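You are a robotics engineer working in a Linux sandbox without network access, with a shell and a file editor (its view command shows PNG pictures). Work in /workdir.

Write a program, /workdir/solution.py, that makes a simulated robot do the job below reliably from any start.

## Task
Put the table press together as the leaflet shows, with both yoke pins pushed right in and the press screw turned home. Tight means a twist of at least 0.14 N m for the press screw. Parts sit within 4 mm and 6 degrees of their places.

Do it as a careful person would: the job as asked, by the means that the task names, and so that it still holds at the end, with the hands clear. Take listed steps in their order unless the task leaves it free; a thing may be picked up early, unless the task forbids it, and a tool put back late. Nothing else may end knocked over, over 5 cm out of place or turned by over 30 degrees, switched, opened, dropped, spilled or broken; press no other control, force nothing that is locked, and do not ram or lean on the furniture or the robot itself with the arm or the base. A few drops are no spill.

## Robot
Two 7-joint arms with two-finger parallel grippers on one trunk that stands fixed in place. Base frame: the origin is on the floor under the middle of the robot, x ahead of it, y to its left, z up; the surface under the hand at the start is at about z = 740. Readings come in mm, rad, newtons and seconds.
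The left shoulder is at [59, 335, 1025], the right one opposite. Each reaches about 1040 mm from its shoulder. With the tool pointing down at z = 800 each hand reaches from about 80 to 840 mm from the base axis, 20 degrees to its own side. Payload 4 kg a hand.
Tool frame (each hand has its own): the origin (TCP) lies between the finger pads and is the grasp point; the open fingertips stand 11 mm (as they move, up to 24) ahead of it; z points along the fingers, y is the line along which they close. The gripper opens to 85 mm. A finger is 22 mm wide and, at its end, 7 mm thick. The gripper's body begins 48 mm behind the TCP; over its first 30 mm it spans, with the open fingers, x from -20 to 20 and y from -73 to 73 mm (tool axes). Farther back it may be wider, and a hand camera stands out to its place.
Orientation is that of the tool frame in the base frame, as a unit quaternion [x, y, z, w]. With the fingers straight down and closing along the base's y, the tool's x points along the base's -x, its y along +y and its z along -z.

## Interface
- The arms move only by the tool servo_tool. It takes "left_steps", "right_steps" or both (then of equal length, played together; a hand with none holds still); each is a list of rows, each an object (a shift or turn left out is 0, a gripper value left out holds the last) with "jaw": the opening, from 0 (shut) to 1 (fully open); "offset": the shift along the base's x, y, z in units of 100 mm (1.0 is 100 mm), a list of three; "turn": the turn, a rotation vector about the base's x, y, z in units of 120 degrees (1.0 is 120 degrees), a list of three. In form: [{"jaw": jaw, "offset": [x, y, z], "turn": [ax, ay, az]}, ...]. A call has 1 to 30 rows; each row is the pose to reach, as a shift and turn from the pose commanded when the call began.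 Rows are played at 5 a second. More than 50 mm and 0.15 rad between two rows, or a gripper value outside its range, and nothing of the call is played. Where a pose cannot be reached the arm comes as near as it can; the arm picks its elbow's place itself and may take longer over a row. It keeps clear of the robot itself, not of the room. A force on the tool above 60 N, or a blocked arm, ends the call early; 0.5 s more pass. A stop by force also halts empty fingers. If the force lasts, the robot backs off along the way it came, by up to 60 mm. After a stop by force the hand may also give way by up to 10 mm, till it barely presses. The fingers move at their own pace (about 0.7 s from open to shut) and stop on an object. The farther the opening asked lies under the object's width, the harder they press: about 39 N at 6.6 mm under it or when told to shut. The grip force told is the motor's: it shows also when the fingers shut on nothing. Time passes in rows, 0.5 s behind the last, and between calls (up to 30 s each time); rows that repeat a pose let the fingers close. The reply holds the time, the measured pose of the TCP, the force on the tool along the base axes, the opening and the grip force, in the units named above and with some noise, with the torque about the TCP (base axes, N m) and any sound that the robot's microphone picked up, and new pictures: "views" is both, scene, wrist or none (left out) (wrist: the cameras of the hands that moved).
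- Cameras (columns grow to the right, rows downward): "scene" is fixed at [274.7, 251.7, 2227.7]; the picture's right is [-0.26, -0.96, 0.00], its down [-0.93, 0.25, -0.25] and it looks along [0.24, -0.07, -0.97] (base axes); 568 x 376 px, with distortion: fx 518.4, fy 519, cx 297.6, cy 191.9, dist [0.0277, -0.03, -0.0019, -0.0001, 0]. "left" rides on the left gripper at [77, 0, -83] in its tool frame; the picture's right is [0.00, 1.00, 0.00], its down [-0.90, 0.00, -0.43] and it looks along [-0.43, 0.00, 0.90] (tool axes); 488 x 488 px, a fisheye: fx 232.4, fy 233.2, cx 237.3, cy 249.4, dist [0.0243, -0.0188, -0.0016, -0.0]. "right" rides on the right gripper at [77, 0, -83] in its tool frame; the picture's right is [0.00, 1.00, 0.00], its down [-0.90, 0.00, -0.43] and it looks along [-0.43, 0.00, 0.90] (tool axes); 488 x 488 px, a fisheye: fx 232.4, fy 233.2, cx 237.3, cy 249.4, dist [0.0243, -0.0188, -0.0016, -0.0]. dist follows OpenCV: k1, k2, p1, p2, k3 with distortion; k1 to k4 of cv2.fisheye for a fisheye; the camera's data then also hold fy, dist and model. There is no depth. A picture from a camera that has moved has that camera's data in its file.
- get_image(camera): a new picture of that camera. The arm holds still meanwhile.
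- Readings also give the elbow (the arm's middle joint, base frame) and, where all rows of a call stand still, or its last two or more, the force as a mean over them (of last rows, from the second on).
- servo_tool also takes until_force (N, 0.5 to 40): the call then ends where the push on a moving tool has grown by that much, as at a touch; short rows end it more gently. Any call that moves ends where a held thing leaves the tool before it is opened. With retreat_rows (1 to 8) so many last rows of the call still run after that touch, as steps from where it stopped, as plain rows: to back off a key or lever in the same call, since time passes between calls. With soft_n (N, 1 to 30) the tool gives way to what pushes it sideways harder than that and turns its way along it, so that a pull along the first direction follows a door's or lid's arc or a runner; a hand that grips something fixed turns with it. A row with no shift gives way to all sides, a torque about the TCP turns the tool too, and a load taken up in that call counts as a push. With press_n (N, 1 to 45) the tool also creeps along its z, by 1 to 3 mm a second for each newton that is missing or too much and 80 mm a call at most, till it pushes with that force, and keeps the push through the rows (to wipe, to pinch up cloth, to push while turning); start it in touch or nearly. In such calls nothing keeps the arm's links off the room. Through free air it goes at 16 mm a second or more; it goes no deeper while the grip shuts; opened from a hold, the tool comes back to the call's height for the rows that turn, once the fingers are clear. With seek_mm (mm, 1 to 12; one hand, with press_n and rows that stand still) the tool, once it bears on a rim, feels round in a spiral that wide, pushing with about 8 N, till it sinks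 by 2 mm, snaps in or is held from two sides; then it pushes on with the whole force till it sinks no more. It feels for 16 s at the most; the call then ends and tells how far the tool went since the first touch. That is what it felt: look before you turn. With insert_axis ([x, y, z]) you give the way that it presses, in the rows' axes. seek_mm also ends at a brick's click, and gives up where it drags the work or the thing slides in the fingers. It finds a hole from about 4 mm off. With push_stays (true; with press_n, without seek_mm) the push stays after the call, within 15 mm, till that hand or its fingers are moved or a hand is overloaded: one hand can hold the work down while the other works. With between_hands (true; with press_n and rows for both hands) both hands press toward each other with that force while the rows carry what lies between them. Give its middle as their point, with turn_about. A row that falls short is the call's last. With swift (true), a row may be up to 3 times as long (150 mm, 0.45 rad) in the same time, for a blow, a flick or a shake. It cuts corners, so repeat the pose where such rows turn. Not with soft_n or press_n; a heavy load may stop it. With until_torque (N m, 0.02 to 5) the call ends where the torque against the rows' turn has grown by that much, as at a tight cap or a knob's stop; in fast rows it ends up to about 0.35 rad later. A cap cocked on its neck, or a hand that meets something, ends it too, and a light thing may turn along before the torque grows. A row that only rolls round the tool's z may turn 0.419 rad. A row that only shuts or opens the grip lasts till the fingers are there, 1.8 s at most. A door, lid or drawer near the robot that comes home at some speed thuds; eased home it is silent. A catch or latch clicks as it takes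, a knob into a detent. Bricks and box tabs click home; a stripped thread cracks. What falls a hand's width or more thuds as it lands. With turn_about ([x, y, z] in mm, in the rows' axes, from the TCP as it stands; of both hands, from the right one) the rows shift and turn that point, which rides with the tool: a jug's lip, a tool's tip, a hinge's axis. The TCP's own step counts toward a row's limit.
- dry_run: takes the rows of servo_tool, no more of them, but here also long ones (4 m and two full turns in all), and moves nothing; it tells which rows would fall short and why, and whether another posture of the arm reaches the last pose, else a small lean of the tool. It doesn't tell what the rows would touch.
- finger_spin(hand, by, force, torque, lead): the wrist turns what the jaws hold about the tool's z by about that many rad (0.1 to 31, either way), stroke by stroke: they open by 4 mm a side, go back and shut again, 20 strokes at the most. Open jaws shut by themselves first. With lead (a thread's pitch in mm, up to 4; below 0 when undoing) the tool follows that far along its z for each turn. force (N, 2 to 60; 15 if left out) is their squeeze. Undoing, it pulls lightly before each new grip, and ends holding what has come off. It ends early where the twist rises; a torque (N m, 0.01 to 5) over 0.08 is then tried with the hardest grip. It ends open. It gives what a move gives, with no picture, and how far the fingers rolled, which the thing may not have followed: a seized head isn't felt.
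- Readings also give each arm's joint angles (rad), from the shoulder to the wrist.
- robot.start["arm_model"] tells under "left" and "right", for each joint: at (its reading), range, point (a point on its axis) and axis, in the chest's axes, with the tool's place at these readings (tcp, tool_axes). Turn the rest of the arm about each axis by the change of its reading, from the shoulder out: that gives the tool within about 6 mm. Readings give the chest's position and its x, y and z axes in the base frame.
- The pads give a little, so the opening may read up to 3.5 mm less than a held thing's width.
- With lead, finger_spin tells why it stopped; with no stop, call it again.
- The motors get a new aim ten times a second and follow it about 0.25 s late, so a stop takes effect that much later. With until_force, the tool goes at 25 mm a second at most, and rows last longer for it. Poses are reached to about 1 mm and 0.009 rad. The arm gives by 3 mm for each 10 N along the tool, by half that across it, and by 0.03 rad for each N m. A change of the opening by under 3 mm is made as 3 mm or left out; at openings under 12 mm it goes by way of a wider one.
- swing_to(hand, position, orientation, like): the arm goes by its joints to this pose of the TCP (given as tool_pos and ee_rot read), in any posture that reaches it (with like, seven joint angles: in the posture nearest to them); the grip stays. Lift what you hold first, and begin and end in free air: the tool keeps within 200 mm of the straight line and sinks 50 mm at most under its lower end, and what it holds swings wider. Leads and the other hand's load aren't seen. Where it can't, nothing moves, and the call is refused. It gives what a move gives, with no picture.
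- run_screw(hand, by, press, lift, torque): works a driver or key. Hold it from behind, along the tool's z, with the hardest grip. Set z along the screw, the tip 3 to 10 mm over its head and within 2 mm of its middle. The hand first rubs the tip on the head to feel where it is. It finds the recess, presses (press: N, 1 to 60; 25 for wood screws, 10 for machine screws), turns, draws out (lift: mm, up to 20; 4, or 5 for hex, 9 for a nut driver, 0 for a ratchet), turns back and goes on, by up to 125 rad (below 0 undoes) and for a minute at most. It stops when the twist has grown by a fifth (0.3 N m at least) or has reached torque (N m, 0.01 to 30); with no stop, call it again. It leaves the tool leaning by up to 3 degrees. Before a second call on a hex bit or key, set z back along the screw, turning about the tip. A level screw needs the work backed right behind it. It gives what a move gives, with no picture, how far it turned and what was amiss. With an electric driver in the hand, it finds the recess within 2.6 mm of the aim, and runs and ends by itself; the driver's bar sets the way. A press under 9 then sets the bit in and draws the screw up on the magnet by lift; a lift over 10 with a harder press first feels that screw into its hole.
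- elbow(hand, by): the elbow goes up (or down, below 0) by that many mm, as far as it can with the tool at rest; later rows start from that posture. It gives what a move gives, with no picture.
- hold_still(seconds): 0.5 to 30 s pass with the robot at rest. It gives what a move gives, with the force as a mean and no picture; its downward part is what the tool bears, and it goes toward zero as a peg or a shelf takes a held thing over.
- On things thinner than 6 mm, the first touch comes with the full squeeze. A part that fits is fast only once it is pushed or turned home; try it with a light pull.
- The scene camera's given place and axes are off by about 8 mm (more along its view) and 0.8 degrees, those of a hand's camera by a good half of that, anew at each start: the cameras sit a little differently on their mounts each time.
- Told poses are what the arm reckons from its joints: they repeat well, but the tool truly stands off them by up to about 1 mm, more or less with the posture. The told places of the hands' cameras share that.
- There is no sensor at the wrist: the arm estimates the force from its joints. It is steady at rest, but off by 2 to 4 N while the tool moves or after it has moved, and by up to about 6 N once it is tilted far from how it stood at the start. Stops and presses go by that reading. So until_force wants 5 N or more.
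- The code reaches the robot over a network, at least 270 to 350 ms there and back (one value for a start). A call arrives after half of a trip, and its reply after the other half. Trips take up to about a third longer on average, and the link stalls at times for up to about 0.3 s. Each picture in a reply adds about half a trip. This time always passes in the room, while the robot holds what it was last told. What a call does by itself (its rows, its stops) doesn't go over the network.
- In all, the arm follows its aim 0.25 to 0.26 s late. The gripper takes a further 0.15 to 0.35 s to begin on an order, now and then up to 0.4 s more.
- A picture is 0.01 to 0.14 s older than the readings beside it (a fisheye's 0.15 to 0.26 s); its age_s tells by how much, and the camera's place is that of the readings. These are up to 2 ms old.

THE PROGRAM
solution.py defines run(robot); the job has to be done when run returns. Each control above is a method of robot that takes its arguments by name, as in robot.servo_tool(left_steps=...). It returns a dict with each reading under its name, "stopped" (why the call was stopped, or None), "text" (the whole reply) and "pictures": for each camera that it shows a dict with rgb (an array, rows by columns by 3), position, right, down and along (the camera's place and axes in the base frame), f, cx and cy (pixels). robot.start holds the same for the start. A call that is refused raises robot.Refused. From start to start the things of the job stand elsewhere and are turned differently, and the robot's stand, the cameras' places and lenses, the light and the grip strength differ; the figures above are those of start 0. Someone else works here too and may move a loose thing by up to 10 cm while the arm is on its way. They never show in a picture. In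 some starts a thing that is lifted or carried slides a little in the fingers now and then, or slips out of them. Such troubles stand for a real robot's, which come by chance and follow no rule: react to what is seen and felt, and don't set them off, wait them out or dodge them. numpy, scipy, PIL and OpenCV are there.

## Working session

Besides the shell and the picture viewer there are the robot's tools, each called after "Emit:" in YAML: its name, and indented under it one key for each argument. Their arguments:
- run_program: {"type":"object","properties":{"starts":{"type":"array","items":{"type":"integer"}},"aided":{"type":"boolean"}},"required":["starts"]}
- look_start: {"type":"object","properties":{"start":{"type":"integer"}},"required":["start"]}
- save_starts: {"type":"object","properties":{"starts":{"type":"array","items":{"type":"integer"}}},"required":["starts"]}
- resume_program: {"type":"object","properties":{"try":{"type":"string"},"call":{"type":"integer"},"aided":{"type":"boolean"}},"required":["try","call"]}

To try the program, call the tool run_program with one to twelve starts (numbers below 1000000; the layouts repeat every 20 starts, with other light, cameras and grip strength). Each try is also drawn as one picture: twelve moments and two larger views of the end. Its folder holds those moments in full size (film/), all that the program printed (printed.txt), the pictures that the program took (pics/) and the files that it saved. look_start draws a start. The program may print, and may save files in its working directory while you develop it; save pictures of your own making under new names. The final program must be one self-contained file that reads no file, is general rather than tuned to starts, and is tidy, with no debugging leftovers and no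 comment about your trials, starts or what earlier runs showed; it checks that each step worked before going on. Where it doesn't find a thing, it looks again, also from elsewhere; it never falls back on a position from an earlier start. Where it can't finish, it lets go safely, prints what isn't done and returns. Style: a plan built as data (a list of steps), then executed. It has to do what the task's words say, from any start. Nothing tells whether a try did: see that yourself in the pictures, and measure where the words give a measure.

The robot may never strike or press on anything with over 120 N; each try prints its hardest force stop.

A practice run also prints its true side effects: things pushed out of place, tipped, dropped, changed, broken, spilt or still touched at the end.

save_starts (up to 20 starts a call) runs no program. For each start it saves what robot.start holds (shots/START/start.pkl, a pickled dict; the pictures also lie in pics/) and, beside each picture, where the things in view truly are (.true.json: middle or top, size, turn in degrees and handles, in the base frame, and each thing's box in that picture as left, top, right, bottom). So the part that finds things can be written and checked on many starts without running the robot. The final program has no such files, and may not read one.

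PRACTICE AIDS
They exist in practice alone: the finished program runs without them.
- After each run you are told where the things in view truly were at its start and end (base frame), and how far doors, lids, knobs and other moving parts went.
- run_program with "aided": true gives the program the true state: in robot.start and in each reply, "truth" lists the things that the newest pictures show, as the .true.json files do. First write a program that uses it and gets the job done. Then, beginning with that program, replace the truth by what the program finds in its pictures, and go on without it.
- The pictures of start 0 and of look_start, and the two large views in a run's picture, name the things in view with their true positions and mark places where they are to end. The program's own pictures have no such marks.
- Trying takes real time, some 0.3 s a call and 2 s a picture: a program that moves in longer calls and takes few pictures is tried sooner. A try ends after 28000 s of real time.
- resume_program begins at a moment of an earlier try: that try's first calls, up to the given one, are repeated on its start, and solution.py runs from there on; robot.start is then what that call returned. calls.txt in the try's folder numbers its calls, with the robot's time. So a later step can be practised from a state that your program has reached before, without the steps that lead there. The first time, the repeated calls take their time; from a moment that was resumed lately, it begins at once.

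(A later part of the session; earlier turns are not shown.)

```bash
cd /workdir && cat src/80_fit.py src/85_screw.py src/90_plan.py
```

```text
# ---------------------------------------------------------------- picking up and putting in

FEELING_STEP = 2.2              # mm a row
PROUD = 3.5                     # how far a part may stand out of its place under the fingertips
CAUGHT = 15.0                   # a part that stands out less than this is in its seat, but caught on an edge
LONGEST_SLIDE = 10.0            # of a part between the fingers


@dataclass
class Load:
    """A part in the fingers."""
    kind: Kind
    held: np.ndarray            # its pose in the tool frame
    width: float
    hold: Hold
    origin: Part                # as it was picked up


def give_up_on(bench, part, reason, felt_for=True):
    """Forgets where a part was thought to be and looks for it afresh."""
    bench.forget(part)
    bench.phantoms += [part] if felt_for else []
    bench.look_around(part.middle, [part.kind])
    raise Failed(reason)


def drag_out(bench, part):
    """Lays the shut fingertips on a part that they cannot get around, and draws it into the open."""
    plan = Planner(bench).drag_for(part)
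    if not plan:
        give_up_on(bench, part, f"no hand can get at the {part.kind.name}")
    hand, touch, way = plan
    trace("DRAG", part.kind.name, hand.name, where(touch), way)  # DEV
    bench.tried.append((hand, touch))
    bench.travel(bench.use(hand), backed_off(touch), 0)
    felt = hand.move(backed_off(touch, 0.3), touch, shift(z=-6) @ touch, step=FEELING_STEP, until_force=5)
    felt = felt and gap(hand.pose, touch)[0] < 8
    trace("  touch", felt, hand.at - touch[:3, 3])  # DEV
    if felt:
        hand.play(straight_path(hand.pose, shift(*way) @ hand.pose, 3), press_n=7)
    hand.move(backed_off(hand.pose), step=12)
    if not felt:
        give_up_on(bench, part, f"the {part.kind.name} is not felt where it was seen")
    bench.forget(part)
    if not bench.examine(Part(part.kind, shift(*way) @ part.pose)):
        bench.leads.append(part.middle)


def pick_up(bench, job):
    hand, hold, part, kind = bench.use(job.hand), job.hold, job.part, job.part.kind
    TAG[0] = "pre " + kind.name  # DEV
    bench.travel(hand, backed_off(job.grip), hold.opening)
    if not job.workable(bench, hand.joints):
        hand.unwind(hand.pose, hand.points())
        bench.travel(hand, backed_off(job.grip))
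    fit = refit([hand.look()], kind, part.pose, (kind.leeway, kind.leeway, 0, 0, 0, 2), bench.solids(part) + part.fixture,
                pose(part.middle), reaches=(7, 4, 2.5, 1.5))
    note("pre", fit, part.pose)  # DEV
    if fit.share < 0.3:
        give_up_on(bench, part, f"the {kind.name} is not where it was", felt_for=False)
    origin = Part(kind, fit.pose @ job.take, part.fixture)
    tool = origin.pose @ hold.tool
    hand.move(backed_off(tool, 0.6), tool, step=12, until_force=10)
    trace("  at", (inverse(tool) @ hand.pose)[:3, 3], hand.force)  # DEV
    if gap(hand.pose, tool)[0] < 4:
        hand.set_opening(0)
    if abs(hand.opening - hold.width) > 3.5:
        width = hand.opening
        hand.set_opening(hold.opening)
        hand.move(backed_off(tool))
        give_up_on(bench, part, f"the fingers missed the {kind.name}: they stood {width} mm apart")
    bench.forget(part)
    drift = inverse(hand.pose) @ tool
    hand.load = Load(kind, shift(drift[0, 3], 0, drift[2, 3]) @ inverse(hold.tool), hand.opening, hold, origin)
    lift_out(bench, hand, origin)


def lift_out(bench, hand, part):
    """Draws a part out from under the pan of the base, if it lies there, and out of what holds it."""
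    points = part.points - bench.base[:3, 3]
    under_pan = PAN_RADIUS + 6 - np.linalg.norm(points[points[:, 2] < PAN_UNDERSIDE, :2], axis=1).min(initial=np.inf)
    aside = max(0.0, under_pan) * unit(points.mean(0) * (1, 1, 0))
    steps = [4 * Z, aside + 5 * Z, aside + max(bench.sunk(part) + 8, 25) * Z]
    if part.kind is PIN and clearance(part.points, bench.press) < -6:
        steps = [-(PIN_LENGTH + 8) * part.pose[:3, 2]]
    if hand.move(*(shift(*step) @ hand.pose for step in steps), step=6, until_force=25):
        let_go(hand)
        bench.leads.append(part.middle)
        raise Failed(f"the {part.kind.name} is stuck")


def look_at_load(hand, view, way, doubt):
    """Notes how a part sits in the fingers. The more doubt, the sooner it is taken to have slid or swivelled far."""
    load = hand.load
    pads, way = shift(z=fingertip(load.width) - 12), way @ view.tool[:3, :3]
    fits, most = [], load.hold.swivel
    spread = (2, 0.3, 1.5 if most else 0.4, 0.3, load.kind.swivel, 0.4)
    for slide, swivel in itertools.product((0, 4, 8), sorted(range(-most, most + 1, 5), key=abs)) if doubt and most else [(0, 0)]:
        axes = shift(*slide * (Z - way * way[2])) @ pads @ turn(Y, swivel)
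        fit = refit([view], load.kind, axes @ inverse(pads) @ load.held, spread, axes=axes, carried=True,
                    reaches=(7, 4, 2.5, 1.5))
        fits.append((fit.weight * (doubt if fits else 1), fit))
    fit = max(fits, key=lambda pair: pair[0])[1]
    note("held", fit, load.held)  # DEV
    if fit.share > 0.45:
        load.held = fit.pose


def look_at_base(bench, hand, view):
    """The base as this picture shows it, which takes out the arm's small errors in this posture."""
    solids = [solid for part in bench.fitted + [Part(hand.load.kind, hand.pose @ hand.load.held)] for solid in part.solids]
    screens = [solid.grown(2).moved(inverse(hand.base)) for solid in solids]
    fit = fit_outline([view], lambda eye: unhidden(eye, FLOOR_OUTLINE, screens), hand.base, (2, 2, 2, 0.5, 0.5, 0.5), bright_red)
    note("base", fit, hand.base)  # DEV
    return fit.pose if fit.share > 0.4 and fit.count > 40 else hand.base


def spiral(pitch, count, stretch):
    """So many points of a honeycomb from its middle outward, so many times farther along x than along y."""
    points = [pitch * np.array([i + j / 2, j * 0.866]) for i, j in itertools.product(range(-6, 7), repeat=2)]
    return sorted(points, key=lambda p: (round(length(p / (stretch, 1)), 1), heading(p)))[:count]


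def feel_in(hand, seat, home, count):
    """Tries at the mouth, here and there, till the part goes in. Returns whether it did.

    A part that has slid in the fingers meets the rim early or late; depths count from where it was felt.
    """
    load, way = hand.load, hand.base[:3, :3] @ seat.way
    across = frame((0, 0, 0), np.cross(hand.pose[:3, 1], way) + 0.01 * (X + Y), way)[:3, :3]

    def tool_at(offset, depth):
        return shift(*(across @ (*offset, depth - seat.depth))) @ home @ inverse(load.held)

    def depth_now():
        return seat.depth + (hand.at - tool_at((0, 0), seat.depth)[:3, 3]) @ way

    def on_to(depth):
        return shift(*(way * (depth - depth_now()))) @ hand.pose

    rim = 0.0
    hand.move(tool_at((0, 0), -seat.hover), step=25)
    for offset in spiral(seat.pitch, count, seat.stretch):
        hand.move(tool_at(offset, min(rim - 4, -20)), step=25)
        hand.move(tool_at(offset, rim + 8), step=FEELING_STEP, until_force=6)
        first = depth_now()  # DEV
        if depth_now() < rim + 5:
            rim = depth_now() - 1.5
            trace(f"  peck {offset} {first:.1f}")  # DEV
        else:
            hand.move(on_to(rim + seat.depth + 4), step=3, until_force=seat.push, soft_n=3)
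            trace(f"  peck {offset} {first:.1f} then {depth_now():.1f}/{seat.depth:.1f}", hand.force, (inverse(home) @ hand.pose @ hand.load.held)[:3, 3])  # DEV
            if depth_now() > max(rim, -LONGEST_SLIDE) + seat.depth / 2 + 2:
                return True
        hand.move(on_to(min(rim - 4, -20)), step=8)
    hand.move(on_to(min(rim, 0) - seat.hover), step=10)
    load.held = shift(*(-rim * way @ hand.pose[:3, :3])) @ load.held
    return False


def let_go(hand):
    """Opens the fingers and draws them off. Returns the part where it was left."""
    load, hand.load = hand.load, None
    part = Part(load.kind, hand.pose @ load.held)
    hand.set_opening(load.hold.opening - 2)
    if hand.move(backed_off(hand.pose), step=15):
        raise Failed(f"the {hand.name} hand does not come clear of the {load.kind.name}")
    return part


def put_in(bench, job):
    hand, seat = job.hand, job.seat
    for count, doubt in seat.rounds:
        home = job.home
        TAG[0] = "held " + job.part.kind.name  # DEV
        bench.travel(hand, job.hover @ inverse(hand.load.held))
        view = hand.look()
        trace('  hover', hand.force, hand.reply[hand.name + '_grasp_force'], hand.opening, hand.joints)  # DEV
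        if doubt is not None:
            look_at_load(hand, view, hand.base[:3, :3] @ seat.way, doubt)
        if job.part.kind is STAVE:
            home[:2, 3] = apply(look_at_base(bench, hand, view), seat.home[:3, 3] * (1, 1, 0))[:2]
        if feel_in(hand, seat, home, count):
            return
    raise Failed(f"the {job.part.kind.name} does not go into its place")


def put_down(bench, hand, goal):
    """Sets a load down, on the table or in what held it before, and notes how it lies."""
    seat = Seat(inverse(hand.base) @ goal.pose, [HERE], -Z, bench.sunk(goal), push=8.0)
    bench.travel(hand, seat.out(hand.base, seat.depth + seat.hover) @ goal.pose @ inverse(hand.load.held))
    if seat.depth < 15 or not feel_in(hand, seat, goal.pose, 19):
        hand.move(shift(z=-5) @ goal.pose @ inverse(hand.load.held), step=FEELING_STEP, until_force=6)
    trace("  down", (inverse(goal.pose) @ hand.pose @ hand.load.held)[:3, 3], hand.force)  # DEV
    part = let_go(hand)
    if not bench.examine(part):
        bench.leads.append(part.middle)


def wiggle(hand, way):
    """Rubs round in a small circle while pushing, which frees a part that has caught on an edge."""
    aside = 3 * unit(np.cross(way, Y))
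    circle = [shift(*apply(turn(way, angle), aside)) @ hand.pose for angle in range(0, 720, 60)]
    hand.play(circle + [hand.pose] * 3, press_n=12, insert_axis=way.tolist())


def press(hand, button, way):
    """Pushes with the shut fingertips where a part should be. Returns how far it stands out; below -4 if it is not there."""
    axes = hand.eased(pose(button - fingertip(0) * hand.pose[:3, 2], hand.pose[:3, :3]))[:3, :3]
    corners = lattice((-11, 11), (-7, 7), (fingertip(0),))[:, :3] @ axes.T
    touch = pose(button - corners[corners @ way > (corners @ way).max() - 1.5].mean(0), axes)
    ready = shift(*(-25 * way)) @ touch
    hand.move(backed_off(ready, 0.5), opening=0, rest=1)
    if not hand.move(ready, step=5, until_force=12):
        hand.move(shift(*(5 * way)) @ touch, step=3, rest=2, until_force=40)
    if PROUD < (touch[:3, 3] - hand.at) @ way < CAUGHT:
        trace("  WIGGLE", (touch[:3, 3] - hand.at) @ way)  # DEV
        wiggle(hand, way)
    proud = (touch[:3, 3] - hand.at) @ way
    trace(f"  press {proud:.1f}", hand.force)  # DEV
    hand.ease_off()
    hand.move(ready, backed_off(ready, 0.5), step=15)
    return proud


def press_home(bench, job):
    """Pushes a part right in, and feels that it is there and no longer stands out."""
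    hand, seat = job.hand, job.seat
    for button in seat.buttons:
        proud = press(hand, apply(hand.base, button), hand.base[:3, :3] @ seat.way)
        if abs(proud) > PROUD:
            bench.leads.append(apply(job.home, job.part.kind.middle))
            raise Failed(f"the {job.part.kind.name} is felt {proud:.1f} mm off its place")


def fit_part(bench, kind, seats):
    """Brings one part of this kind into one of these seats, by way of the table if no single grip will do."""
    seats = [seat for seat in seats if seat not in bench.filled]
    for _ in range(5):
        bench.search(kind)
        job = Planner(bench).next_job(kind, seats)
        if not job:
            drag_out(bench, bench.of_kind(kind)[0])
            continue
        bench.tried += [(job.hand, job.grip), (job.hand, job.home @ job.hold.tool)]
        pick_up(bench, job)
        if job.seat not in seats:
            put_down(bench, job.hand, Part(kind, job.home))
            continue
        try:
            put_in(bench, job)
        except Slipped as slip:
            if not job.lined_up():
                raise
            print(f"{slip}: feeling whether it fell into its place")
            trace("SLIP AT SEAT", kind.name, where(job.hand.pose))  # DEV
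        let_go(job.hand)
        press_home(bench, job)
        bench.fitted.append(Part(kind, job.home))
        bench.filled.add(job.seat)
        return
    raise Failed(f"the {kind.name} does not come to lie so that it can be put in")


# ---------------------------------------------------------------- turning the screw

NUT_TOP = TABLE + 207.0
SCREW_TOP = NUT_TOP + SCREW_LENGTH - SHAFT_LENGTH       # once it is home
THREAD_LENGTH = 9.0
TIGHT = 0.3                     # N m, twice what is asked for


def look_for_screw(bench):
    """Looks closely at the screw, which is hard to tell from afar."""
    bench.search(SCREW)
    TAG[0] = "around screw"  # DEV
    screw = bench.of_kind(SCREW)[0]
    bench.look_around(screw.middle, [BLOCK, SCREW] if bench.missing(BLOCK) or screw.pose[2, 2] > 0.9 else [SCREW])
    bench.search(SCREW)


def twist(hand):
    hand.call("hold_still", seconds=1.0)
    return hand.moment[2]


def spin(hand, centre, angle, step=ROW_TURN - 0.5, **options):
    """Turns the upright hand about a point, clockwise as seen from above."""
    yaw = yaw_and_lean(hand.pose)[0]
    angles = np.linspace(0, angle, int(np.ceil(abs(angle) / step)) + 1)[1:]
    return hand.play([tool_pose(centre, yaw - a) for a in angles], **options)


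def grip_hub(hand, centre):
    """Shuts the fingers on the hub, with the tommy bar between them."""
    for _ in range(3):
        hand.set_opening(0)
        if abs(hand.opening - 2 * HUB_RADIUS) < 3:
            return
        trace("  grip", hand.opening)  # DEV
        hand.set_opening(FULL_OPENING)
        spin(hand, centre, -70 if hand.side * hand.joints[6] > -0.7 else 70)
    raise Failed("the fingers find no hold on the screw")


def tighten(hand, centre):
    """Turns on slowly till the twist is high, and lets go. Returns the twist that the screw bore."""
    if twist(hand) < 2 * TIGHT:
        if not spin(hand, centre, 50, 2, until_torque=TIGHT + 0.2):
            trace("    tighten free")  # DEV
            return 0.0
        spin(hand, centre, 2, 1)
    borne = twist(hand)
    hand.set_opening(FULL_OPENING)
    free = twist(hand)
    trace(f"    tighten {where(hand.pose)} {borne:.2f} open {free:.2f}")  # DEV
    return borne - free


def turn_till_tight(hand, centre):
    """Turns the screw by its hub, a quarter turn at a time. Returns whether it came tight."""
    for _ in range(45):
        if hand.side * hand.joints[6] > 0.4:
            hand.set_opening(FULL_OPENING)
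            spin(hand, centre, -180)
        if hand.opening > 3 * HUB_RADIUS:
            grip_hub(hand, centre)
        stopped = spin(hand, (*centre[:2], hand.at[2]), 90, press_n=6, until_torque=TIGHT)
        trace(f"  stroke {hand.opening} {where(hand.pose)} now {hand.moment[2]:.2f}", hand.force, hand.joints[6], str(stopped)[:20])  # DEV
        if (stopped or hand.opening > 2 * HUB_RADIUS + 2) and tighten(hand, (*centre[:2], hand.at[2])) > TIGHT:
            return True
    return False


def turn_home(bench):
    """Turns the screw till it is tight, and feels that its hub is down on the nut."""
    screw = bench.fitted[-1]
    hand = bench.use(bench.nearer(screw.middle))
    top = np.array([*hand.base[:2, 3], SCREW_TOP])
    wound_back = heading(hand.outward(top)) + hand.side * 165 + 45
    TAG[0] = "turn"  # DEV
    bench.travel(hand, tool_pose(top + 60 * Z, wound_back + wrap(heading(screw.pose[:3, 0]) - wound_back, 180)), FULL_OPENING)
    try:
        hand.move(shift(z=-56) @ hand.pose, step=12, until_force=10)
        tight = turn_till_tight(hand, top + 4 * Z)
    finally:
        hand.set_opening(FULL_OPENING)
        hand.move(raised(hand.pose, SCREW_TOP + 65), step=15)
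    if not tight:
        raise Failed("the screw does not come tight")
    proud = press(hand, top, -Z)
    if abs(proud) > PROUD:
        raise Failed(f"the screw is felt {proud:.1f} mm off its place")


# ---------------------------------------------------------------- the plan

def upright(height):
    return shift(z=height - FLOOR_TOP)


SLOT_DEPTH, PIN_HOLE = 21.6, TABLE + 46.0
STAVE_TOP = FLOOR_TOP - SLOT_DEPTH + STAVE_LENGTH
HOOP_TOP = STAVE_TOP + 3.3

SLOTS = [Seat(spin @ shift(y=SLOT_RADIUS) @ upright(STAVE_TOP), spins(180), -Z, SLOT_DEPTH, hover=90, pitch=1.4,
              stretch=2.0, rounds=((13, None), (23, None), (19, 0.9)),
              buttons=[apply(spin @ upright(STAVE_TOP), SLOT_RADIUS * Y)]) for spin in spins(30)]
ON_STAVES = [Seat(upright(HOOP_TOP), spins(30), -Z, 16, hover=30, pitch=3.0,
                  buttons=[apply(upright(HOOP_TOP), side * HOOP_MIDDLE * Y) for side in (1, -1)])]
ON_FLOOR = [Seat(HERE, spins(15), -Z, HOOP_TOP - FLOOR_TOP, hover=25, pitch=2.5, buttons=[PLATE_HEIGHT * Z])]
SOCKETS = [Seat(upright(NUT_TOP), spins(180), -Z, SOCKET_TOP + YOKE_HEIGHT - NUT_TOP, hover=25, pitch=1.8, push=12,
                buttons=[apply(upright(NUT_TOP), 30 * Y)])]
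PIN_HOLES = [Seat(upright(PIN_HOLE) @ frame((-SOCKET_HALF[0], side * SOCKET_Y, 0), Z, X), spins(10), X, PIN_LENGTH,
                  hover=20, pitch=1.3, push=15, rounds=((7, 0.35), (19, 0.7), (19, 0.9)),
                  buttons=[apply(upright(PIN_HOLE - 4), (-SOCKET_HALF[0] - HANDLE_LENGTH, side * SOCKET_Y, 0))])
             for side in (1, -1)]
NUT = [Seat(upright(NUT_TOP - 22), spins(15), -Z, 22, hover=25, pitch=1.6, stretch=1.3, push=8,
            rounds=((7, 0.0), (19, 0.7), (31, 0.9)), buttons=[apply(upright(SCREW_TOP + THREAD_LENGTH), (0, 0, 0))])]


@dataclass
class Step:
    name: str
    action: Callable
    arguments: tuple = ()
    tries: int = 7


PLAN = [
    Step("find the base", find_base, tries=2),
    Step("look over the table", survey, tries=2),
    *[Step(f"stand stave {n} in a slot", fit_part, (STAVE, SLOTS)) for n in range(1, 13)],
    Step("put the hoop over the staves", fit_part, (HOOP, ON_STAVES)),
    Step("put the pressing plate inside", fit_part, (PLATE, ON_FLOOR)),
    Step("stand the yoke in its sockets", fit_part, (YOKE, SOCKETS)),
    *[Step(f"push pin {n} right in", fit_part, (PIN, PIN_HOLES)) for n in (1, 2)],
    Step("look closely at the press screw", look_for_screw, tries=3),
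    Step("put the press screw into the nut", fit_part, (SCREW, NUT)),
    Step("turn the press screw home", turn_home, tries=3),
]


def free_hands(bench):
    """Sets down what a hand still holds, or notes where it was lost."""
    for hand in bench.hands:
        try:
            if hand.load and hand.opening > hand.load.width - 5:
                put_down(bench, hand, hand.load.origin)
        except (Failed, bench.robot.Refused) as trouble:
            print(f"freeing the {hand.name} hand: {trouble}")
        if hand.load:
            load, hand.load = hand.load, None
            trace("SLIP", load.kind.name, where(hand.pose), "from", load.origin.middle)  # DEV
            bench.leads += [apply(hand.pose @ load.held, load.kind.middle), bench.base[:3, 3]]
            hand.set_opening(load.hold.opening)


def carry_out(bench, step):
    for _ in range(step.tries):
        try:
            trace("STEP", step.name, round(bench.busy.reply["t"]), "call", CALLS[0]); checkpoint(bench, step)  # DEV
            step.action(bench, *step.arguments)
            return True
        except (Failed, bench.robot.Refused) as trouble:
            print(f"{step.name}: {trouble}")
            trace("TROUBLE", step.name, trouble)  # DEV
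            free_hands(bench)
    return False


def run(robot):
    bench = Bench(robot)
    done = sum(1 for _ in itertools.takewhile(lambda step: carry_out(bench, step), PLAN))
    for hand in bench.hands:
        try:
            bench.park(hand)
        except (Failed, robot.Refused) as trouble:
            print(f"parking the {hand.name} hand: {trouble}")
    print("not done: " + "; ".join(step.name for step in PLAN[done:]) if PLAN[done:] else "the press is assembled")
```

```bash
cd /workdir && cat src/70_bench.py src/75_jobs.py
```

```text
# ---------------------------------------------------------------- the bench

COUNTS = {STAVE: 12, YOKE: 1, HOOP: 1, PLATE: 1, PIN: 2, BLOCK: 1, SCREW: 1}
TABLE_AROUND_BASE = ((-185.0, 400.0), (-570.0, 590.0))
OFF_TABLE = [box(shift(*middle), 1000, 1000, BELOW_FLOOR - 1, BELOW_FLOOR) for middle in ((-1185, 0), (0, -1600), (0, 1600))]
LOW_THINGS = box(flat(600, 100, TABLE), 2000, 2000, 0, PLATE_HEIGHT)
UNSEEN = box(flat(600, 100, TABLE), 2000, 2000, 0, YOKE_STAND_TOP - TABLE)
LEAFLET = [box(shift(500, 300), 190, 330, BELOW_FLOOR, 90), box(shift(500, 300), 100, 330, BELOW_FLOOR, 200)]
TOURS = [[(-40, 230, 90), (220, 170, 90), (220, 440, 90), (-40, 440, 90)],
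         [(60, 460, 150), (280, 330, 150), (250, 60, 150), (40, 200, 150), (-80, 100, 30)]]
CLOSE_LOOKS = [(0, 190, 0), (0, 200, 25), (90, 180, 0), (180, 190, 0), (135, 230, 0), (45, 230, 0)]    # yaw, distance, tilt


class Bench:
    """The two hands and what is known of the table."""

    def __init__(self, robot):
        self.robot = robot
        self.hands = self.left, self.right = Hand(robot, "left"), Hand(robot, "right")
        self.base, self.press = None, []
        self.loose, self.fitted, self.fixtures = [], [], []
        self.filled = set()
        self.leads = []         # places near which a missing part may lie
        self.phantoms = []      # what looked like parts, but could not be felt
        self.tried = []         # each hand with the poses in which it has taken or put a part
        self.busy, self.yoke_seen = self.right, False

    def solids(self, without=None):
        """All that is known to stand on the table."""
        parts = [part for part in self.loose + self.fitted if part is not without]
        return self.press + self.fixtures + [solid for part in parts for solid in part.solids + part.fixture]

    def hurdles(self):
        """What the hands keep clear of. Until the tall yoke is found, it may stand anywhere."""
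        return self.solids() + ([] if self.yoke_seen else [UNSEEN])

    def sunk(self, part):
        """How deep a part sits in what holds it."""
        tops = [solid.bounds[1, 2] for solid in self.solids(part) + part.fixture if solid.distance(part.points).min() < 0]
        return max(0.0, max(tops, default=TABLE) - part.points[:, 2].min())

    def travel(self, hand, goal, opening=None):
        """A part is carried low; an empty hand keeps above things that may have been moved."""
        hand.travel(goal, self.hurdles() + [TABLE_TOP if hand.load else LOW_THINGS], opening)

    def park(self, hand):
        if gap(hand.pose, hand.rest)[0] > 10:
            self.travel(hand, hand.rest)

    def use(self, hand):
        """Makes room for this hand."""
        self.park(self.right if hand is self.left else self.left)
        self.busy = hand
        return hand

    def nearer(self, point):
        return min(self.hands, key=lambda hand: length((point - hand.chain.shoulder)[:2]))

    def views(self, hand, stations):
        """Pictures from those of these poses that the hand can take."""
        pictures = []
        for station in stations:
            while clearance(apply(station, hand.points()), self.hurdles()) < TRAVEL_MARGIN:
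                station = hand.eased(shift(z=15) @ station)
            if hand.posture(station) is not None:
                self.travel(self.use(hand), station)
                pictures.append(hand.look())
        return pictures

    def of_kind(self, kind):
        return [part for part in self.loose if part.kind is kind]

    def missing(self, kind):
        return COUNTS[kind] - sum(part.kind is kind for part in self.loose + self.fitted)

    def forget(self, part):
        self.loose.remove(part)
        self.fixtures += part.fixture

    def is_phantom(self, kind, place):
        return any(part.kind is kind and kind.distance(part.pose, place) < 5 for part in self.phantoms)

    def has_room_for(self, part):
        """Whether a part can be where it seems to be, given all else that is known."""
        others = [other for other in self.loose + self.fitted if {part.kind, other.kind} != {SCREW, BLOCK}]
        solids = self.press + [solid for other in others for solid in other.solids]
        if not part.fixture:
            solids += self.fixtures + [solid for other in others for solid in other.fixture]
        return clearance((part.points + part.middle) / 2, solids) > 0

    def on_table(self, area):
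        table = np.array(TABLE_AROUND_BASE) + self.base[:2, 3:]
        return np.clip(area, table[:, :1], table[:, 1:])

    def take_stock(self, views, area, kinds):
        """Notes anew which parts stand in an area of the table as they were laid out."""
        area = self.on_table(area)
        self.loose = [part for part in self.loose if part.kind not in kinds or
                      not ((area[:, 0] < part.middle[:2]) & (part.middle[:2] < area[:, 1])).all()]
        for kind in kinds:
            if views and self.missing(kind) > 0:
                for part in kind.find(views, area):
                    if self.missing(kind) > 0 and self.has_room_for(part) and not self.is_phantom(kind, part.pose):
                        self.loose.append(part)
                        trace("  found", kind.name, part.pose[:3, 3].round(), part.pose[:3, 2])  # DEV

    def stray_fits(self, kind, views, area, guesses=()):
        lookalikes = [solid for part in self.loose + self.fitted if part.kind.cue is kind.cue for solid in part.solids]
        lookalikes += [solid.moved(self.base) for solid in OFF_TABLE]
        fits = find_strays(kind, views, self.on_table(area), self.solids(), lookalikes, guesses) if views else []
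        return [fit for fit in fits if not self.is_phantom(kind, fit.pose)]

    def examine(self, suspect):
        """Notes a part that lies anyhow, if pictures from close by bear it out."""
        size = np.linalg.norm(suspect.points - suspect.middle, axis=1).max()
        TAG[0] = "examine " + suspect.kind.name  # DEV
        views = self.views_of(suspect.middle, 170 + size)
        for fit in self.stray_fits(suspect.kind, views, around(suspect.middle, size + 50), [suspect.pose])[:1]:
            if fit.crisp > 0.38 and fit.count > 55:
                self.loose.append(Part(suspect.kind, fit.pose))
                trace("  stray found", suspect.kind.name, self.loose[-1].middle.round(), fit.pose[:3, 2])  # DEV
                return True
        return False

    def seek_strays(self, kind, views, area):
        """Examines what may be a missing part in these pictures."""
        examined = []
        for fit in self.stray_fits(kind, views, area) if self.missing(kind) > 0 else []:
            suspect = Part(kind, fit.pose)
            if self.missing(kind) > 0 and fit.crisp > 0.2 and len(examined) < 3 and \
                    all(length(suspect.middle - other.middle) > 45 for other in examined):
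                examined.append(suspect)
                self.examine(suspect)

    def views_of(self, point, distance):
        """Pictures of one place from four sides."""
        hand = self.nearer(point)
        ahead = heading(hand.outward(point))
        return self.views(hand, [hand.viewpoint(point, ahead + hand.side * yaw, distance, off_axis=18)
                                 for yaw in (45, 125, 205, 285)])

    def tour(self, hand, stations):
        """Pictures of this hand's side of the table, and the area that they cover."""
        x, y = self.base[:2, 3]
        views = self.views(hand, [hand.viewpoint(np.array([x + dx, y + hand.side * dy, TABLE]), hand.side * yaw, 400,
                                                 off_axis=20) for dx, dy, yaw in stations])
        return views, (WORK_AREA[0], sorted((y - hand.side * 70, y + hand.side * 900)))

    def look_around(self, point, kinds):
        """Takes stock near one place. The last of these kinds is the one that is wanted."""
        views, area = self.views_of(point, 270), around(point, 170)
        self.take_stock(views, area, kinds)
        self.seek_strays(kinds[-1], views, area)

    def search(self, kind):
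        """Follows up the leads to a missing part. If none of its kind is known then, looks over the whole table."""
        while self.leads and self.missing(kind) > 0:
            point = np.array([*self.on_table(around(self.leads[0], 0))[:, 0], TABLE])
            TAG[0] = "lead " + kind.name  # DEV
            self.seek_strays(kind, self.views_of(point, 300), around(point, 200))
            self.leads.pop(0)
        self.leads = []
        for stations, hand in itertools.product(TOURS, self.hands):
            if not self.of_kind(kind):
                TAG[0] = "tour " + kind.name  # DEV
                views, area = self.tour(hand, stations)
                self.take_stock(views, area, [kind])
                self.seek_strays(kind, views, area)
        if not self.of_kind(kind):
            self.leads, self.phantoms = [part.middle for part in self.phantoms if part.kind is kind], []
            raise Failed(f"no {kind.name} is to be seen")


def around(point, reach):
    return point[:2, None] + [-reach, reach]


def find_base(bench):
    """Finds the press base, and by it the true places of both hand cameras."""
    for hand in bench.hands:
        hand.swing(hand.rest)
    near = None
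    for hand in bench.hands:
        bench.use(hand)
        for x, y in ((480, 150), (650, 150), (480, -100), (480, 400)):
            if near is None:
                views = bench.views(hand, [hand.viewpoint(np.array([x, y, FLOOR_TOP]), 0, 340, off_axis=20)])
                near = spot_base(views) if views else None
        if near is None:
            raise Failed("the press base is nowhere to be seen")
        bench.base = pose(near)
        # Pictures from well aside tell the camera's roll from the base's turn.
        views, base = bench.tour(hand, TOURS[0][:2])[0], None
        for k, (yaw, distance, tilt) in enumerate(CLOSE_LOOKS):
            station = hand.viewpoint(near, hand.side * yaw, distance, tilt * turn(Z, hand.side * yaw)[:2, 0])
            hand.travel(station, [TABLE_TOP] if k else [UNSEEN])
            views.append(hand.look())
            base = calibrate(views, near) if k >= 3 else None
            if base is not None:
                break
        if base is None:
            raise Failed(f"the {hand.name} camera does not make out the slots of the base")
        balance_white(views, base)
        hand.base = bench.base = base
        near = base[:3, 3]
    bench.press = [solid.moved(bench.base) for solid in BASE_SOLIDS + LEAFLET]


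def survey(bench):
    for hand in (bench.right, bench.left):
        bench.take_stock(*bench.tour(hand, TOURS[0]), list(COUNTS))
        bench.yoke_seen = bool(bench.of_kind(YOKE))
    bench.search(YOKE)
    bench.yoke_seen = True


# ---------------------------------------------------------------- choosing a grip

SPARE_TABLE = ((-90.0, 230.0), (-480.0, 480.0))     # about the base
SHUT = Hold(HERE, 0.0, 0.0, play=0.0)


@dataclass(eq=False)
class Seat:
    """Where a part is to go, in the frame of the press base."""
    home: np.ndarray
    turns: list                 # the turns of the part that suit as well
    way: np.ndarray             # the direction in which it goes in
    depth: float = 0.0          # from the mouth to home
    hover: float = 35.0         # how far before the mouth it is brought
    pitch: float = 1.5          # between the places that are tried at the mouth
    stretch: float = 1.0        # how much farther these reach along the finger pads than across them
    rounds: tuple = ((7, 0.0), (19, 0.7), (19, 0.9))    # how many are tried, after a look at the load with how much doubt
    push: float = 10.0          # N
    buttons: tuple = ()         # where a fingertip meets the part once it is right in

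    def out(self, base, distance):
        """The shift that draws a part so far out of home."""
        return shift(*(base[:3, :3] @ self.way * -distance))


@dataclass
class Job:
    part: Part
    seat: Seat
    hand: Hand
    hold: Hold
    take: np.ndarray            # the part's turn for picking it up, among its like ones
    put: np.ndarray             # and for putting it in
    cost: float

    @property
    def grip(self):
        return self.part.pose @ self.take @ self.hold.tool

    @property
    def home(self):
        return self.hand.base @ self.seat.home @ self.put

    @property
    def hover(self):
        return self.seat.out(self.hand.base, self.seat.depth + self.seat.hover) @ self.home

    def lined_up(self):
        """Whether the load has come in line with its seat."""
        away = apply(self.hand.pose @ self.hand.load.held, self.part.kind.middle) - apply(self.home, self.part.kind.middle)
        return length(np.cross(away, self.hand.base[:3, :3] @ self.seat.way)) < 20

    def workable(self, bench, joints):
        """Whether the arm can carry the part to its seat from these joint angles over the part."""
        points = np.vstack([hand_points(round(self.hold.width)), apply(inverse(self.hold.tool), self.part.kind.points)])
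        return self.hand.route(shift(z=50) @ self.grip, joints, self.hover @ self.hold.tool,
                               bench.solids(self.part) + [TABLE_TOP], points, TRAVEL_STEP) is not None


def backed_off(tool, share=1.0):
    """The pose from which open fingers come to a grip, and to which they leave it."""
    return tool @ shift(z=-50 * share)


def crest(solid, share):
    """The top of a solid over a point of its axis."""
    point = apply(solid.pose, share * solid.half[2] * Z)
    return point + 500 * (1 - solid.entry(point + 500 * Z, point[None])[0]) * Z


def effort(hand, hold, tools, solids, neighbours):
    """How awkward it is for an open hand to pass through these poses; infinite if it cannot.

    It keeps clear of the solids all the way. In the first pose, open or shut, it may come close to the neighbours.
    """
    if any(hand.chain.strain(tool) > 0 for tool in tools):
        return np.inf
    points, room = hand_points(round(hold.opening)), 10.0
    for tool in tools:
        room = clearance(apply(tool, points), solids, room)
        if room < 2.5:
            return np.inf
    if clearance(apply(tools[0], points), neighbours, 2.0) < 0.7 or \
            clearance(apply(tools[0], hand_points(round(hold.width))), neighbours, 2.0) < 0.5:
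        return np.inf
    lean = angle_between(tools[0][:3, 2], -Z)
    return hand.awkwardness(tools[0]) + 0.3 * lean + 0.004 * lean ** 2 + 60 / (room - 1.5)


class Planner:
    """Works out which hand can take a part where, and by what hold, while the table stays as it is."""

    def __init__(self, bench):
        self.bench = bench
        self.around, self.take, self.put = map(functools.cache, (self.surroundings, self.best_take, self.best_put))

    def surroundings(self, part):
        """What stands as high as a part or higher, and all that is around it."""
        solids = self.bench.solids(without=part)
        return [solid for solid in solids if solid.bounds[1, 2] >= part.middle[2]], solids + part.fixture + [TABLE_TOP]

    def staleness(self, hand, tool):
        """What has been tried before, and has not worked, is less likely to."""
        return 40 * sum(other is hand and np.less(gap(tool, tried), 15).all() for other, tried in self.bench.tried)

    def best_take(self, part, hand, hold):
        options, (tall, neighbours) = [(np.inf, 0)], self.around(part)
        for k, like in enumerate(part.kind.alike):
            tool = part.pose @ like @ hold.tool
            if angle_between(tool[:3, 2], -Z) < 56:
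                tools = [tool, backed_off(tool, 0.4), backed_off(tool)]
                options.append((effort(hand, hold, tools, part.solids + tall, neighbours) + self.staleness(hand, tool), k))
        return min(options)

    def best_put(self, seat, hand, hold):
        options, solids = [(np.inf, 0)], self.bench.solids()
        for k, like in enumerate(seat.turns):
            tool = hand.base @ seat.home @ like @ hold.tool
            if angle_between(tool[:3, 2], -Z) < (95 if seat.depth else 72):
                tools = [tool, backed_off(tool), *(seat.out(hand.base, d) @ tool for d in (seat.depth, seat.depth + seat.hover))]
                options.append((effort(hand, hold, tools, solids, [TABLE_TOP]) + self.staleness(hand, tool), k))
        return min(options)

    def choose(self, parts, seats, usable_holds):
        """Shares out the seats among the parts, each with a hand and a hold, and tells which to do first."""
        ways = [way for way in itertools.product(self.bench.hands, usable_holds)
                if any(self.take(part, *way)[0] < np.inf for part in parts)]
        if not ways or not seats:
            return None
        takes = np.array([[self.take(part, *way) for way in ways] for part in parts])
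        puts = np.array([[self.put(seat, *way) for way in ways] for seat in seats])
        takes[..., 0] += [[hold.cost + 0.02 * length((part.middle - hand.chain.shoulder)[:2]) for hand, hold in ways]
                          for part in parts]

        def urgency(choice):
            hand, hold = ways[choice[2]]
            return hold.cost >= 100, hand is self.bench.busy, parts[choice[0]].middle[0]

        while True:
            costs = takes[:, None, :, 0] + puts[None, :, :, 0]
            pairs = zip(*linear_sum_assignment(costs.min(-1).clip(None, 1e5)))
            choices = [(i, j, costs[i, j].argmin()) for i, j in pairs if costs[i, j].min() < np.inf]
            if not choices:
                return None
            i, j, k = max(choices, key=urgency)
            take, put = parts[i].kind.alike[int(takes[i, k, 1])], seats[j].turns[int(puts[j, k, 1])]
            job = Job(parts[i], seats[j], *ways[k], take, put, costs[i, j, k])
            joints = job.hand.posture(job.grip)
            if joints is None:
                takes[i, k, 0] = np.inf
            elif job.hand.posture(job.home @ job.hold.tool) is None or not job.workable(self.bench, joints):
                puts[j, k, 0] = np.inf
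            else:
                return job

    def resting_places(self, part, rests):
        """For each free spot of the table, the roomy and near ones first, the ways in which a part may lie there."""
        kind, base = part.kind, self.bench.base
        lyings = [rest @ shift(*-kind.middle) for rest in rests]
        lyings = [shift(z=TABLE - apply(lying, kind.points)[:, 2].min()) @ lying for lying in lyings]
        grid = level_grid(*(np.array(SPARE_TABLE) + base[:2, 3:]), TABLE + 5, 10.0)
        room = np.min([solid.distance(grid.reshape(-1, 3)) for solid in self.bench.solids(part)], 0).reshape(grid.shape[:2])
        room -= max(np.linalg.norm(apply(lying, kind.points)[:, :2], axis=1).max() for lying in lyings)
        way = np.linalg.norm(grid - base[:3, 3], axis=-1) + np.linalg.norm(grid - part.middle, axis=-1)
        for score, spot, _ in peaks([(0, np.where(room > 12, room.clip(None, 60) - 0.07 * way, -np.inf))], grid, 14, 100):
            if score > -np.inf:
                yield [Seat(inverse(base) @ shift(*spot[:2]) @ spin @ lying, kind.alike, -Z)
                       for spin in spins(45) for lying in lyings]

    def detours(self, part, seats, stops):
        """Jobs that set a part down so that it can go on to one of these seats, with so many stops on the table."""
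        kind = part.kind
        for places in self.resting_places(part, kind.rests[:1] if stops == 1 else kind.rests[1:3]):
            while job := self.choose([part], places, kind.holds + kind.rough_holds):
                places.remove(job.seat)
                lying = Part(kind, job.home)
                onward = self.choose([lying], seats, kind.holds) if stops == 1 else next(self.detours(lying, seats, 1), None)
                if onward:
                    yield replace(job, cost=job.cost + onward.cost)

    def job_for(self, parts, seats):
        """A job that brings one of these parts to a seat, or a step nearer; None if there is none."""
        job = self.choose(parts, seats, parts[0].kind.holds)
        for (stops, choice), part in itertools.product(((1, 8), (2, 2)), parts):
            if job is None and len(part.kind.rests) >= stops:
                job = min(itertools.islice(self.detours(part, seats, stops), choice), key=lambda way: way.cost, default=None)
        return job

    def next_job(self, kind, seats):
        """Parts that lie about come before those that still stand in their fixtures. None if no part can be taken."""
        for in_fixture in (False, True):
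            parts = [part for part in self.bench.of_kind(kind) if bool(part.fixture) == in_fixture]
            if job := parts and self.job_for(parts, seats):
                trace("JOB" if job.seat in seats else "DETOUR", kind.name, job.hand.name, "cost", round(job.cost), round(job.hold.cost), "w", job.hold.width, "take", where(job.grip), "put", where(job.home @ job.hold.tool))  # DEV
                return job
        return None

    def ways_out(self, part):
        """Level shifts that draw a part away from what stands by it, the best first."""
        brink = box(self.bench.base @ shift(x=-1150), 1000, 2000, BELOW_FLOOR, 0)
        solids = [solid for solid in self.bench.solids(part) if solid.distance(part.points).min() < 80] + [brink]

        def room(way):
            return np.min([solid.distance(part.points + way) for solid in solids], axis=0)

        least, ways = min(0.0, room(0).min()) - 1.5, []
        for spin in spins(10):
            for way in np.outer(range(5, 65, 5), spin[:3, 0]):
                if room(way).min() < least:
                    break
                finger_room = np.min([room(way + height * Z) for height in (0, 20, 40, 60)], axis=0).clip(None, 35).mean()
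                # Round parts follow the finger best along their length.
                ways.append((finger_room + 4 * abs(spin[:3, 0] @ part.pose[:3, 2]), way))
        return [way for _, way in sorted(ways, key=lambda pair: -pair[0]) if length(way) > 18]

    def drag_for(self, part):
        """A hand, its pose with the shut fingertips on a part, and the shift that frees the part; None if there is none."""
        beside = self.around(part)
        spots = [crest(solid, share) for solid in part.solids for share in (0, -0.5, 0.5)]
        spots = [spot for spot in spots if spot[2] > max(other[2] for other in spots) - 3]
        leans = [(0, 0), *(angle * spin[:2, 0] for spin in spins(60) for angle in (15, 30))]
        touches = []
        for hand, spot, yaw, lean, aside in itertools.product(self.bench.hands, spots, range(0, 360, 15), leans, (0, -4, 4)):
            tool = tool_pose(spot, yaw, lean) @ shift(0, aside, -fingertip(0))
            cost = effort(hand, SHUT, [tool, backed_off(tool)], *beside) + 2 * abs(aside) + self.staleness(hand, tool)
            if cost < np.inf:
                touches.append((cost, hand, tool))
        touches.sort(key=lambda touch: touch[0])
        for way, (_, hand, tool) in itertools.product(self.ways_out(part), touches[:80]):
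            end = shift(*way) @ tool
            if effort(hand, SHUT, [end, backed_off(end), shift(*way / 2) @ tool], *beside) < np.inf and \
                    hand.posture(tool) is not None:
                return hand, tool, way
        return None
```

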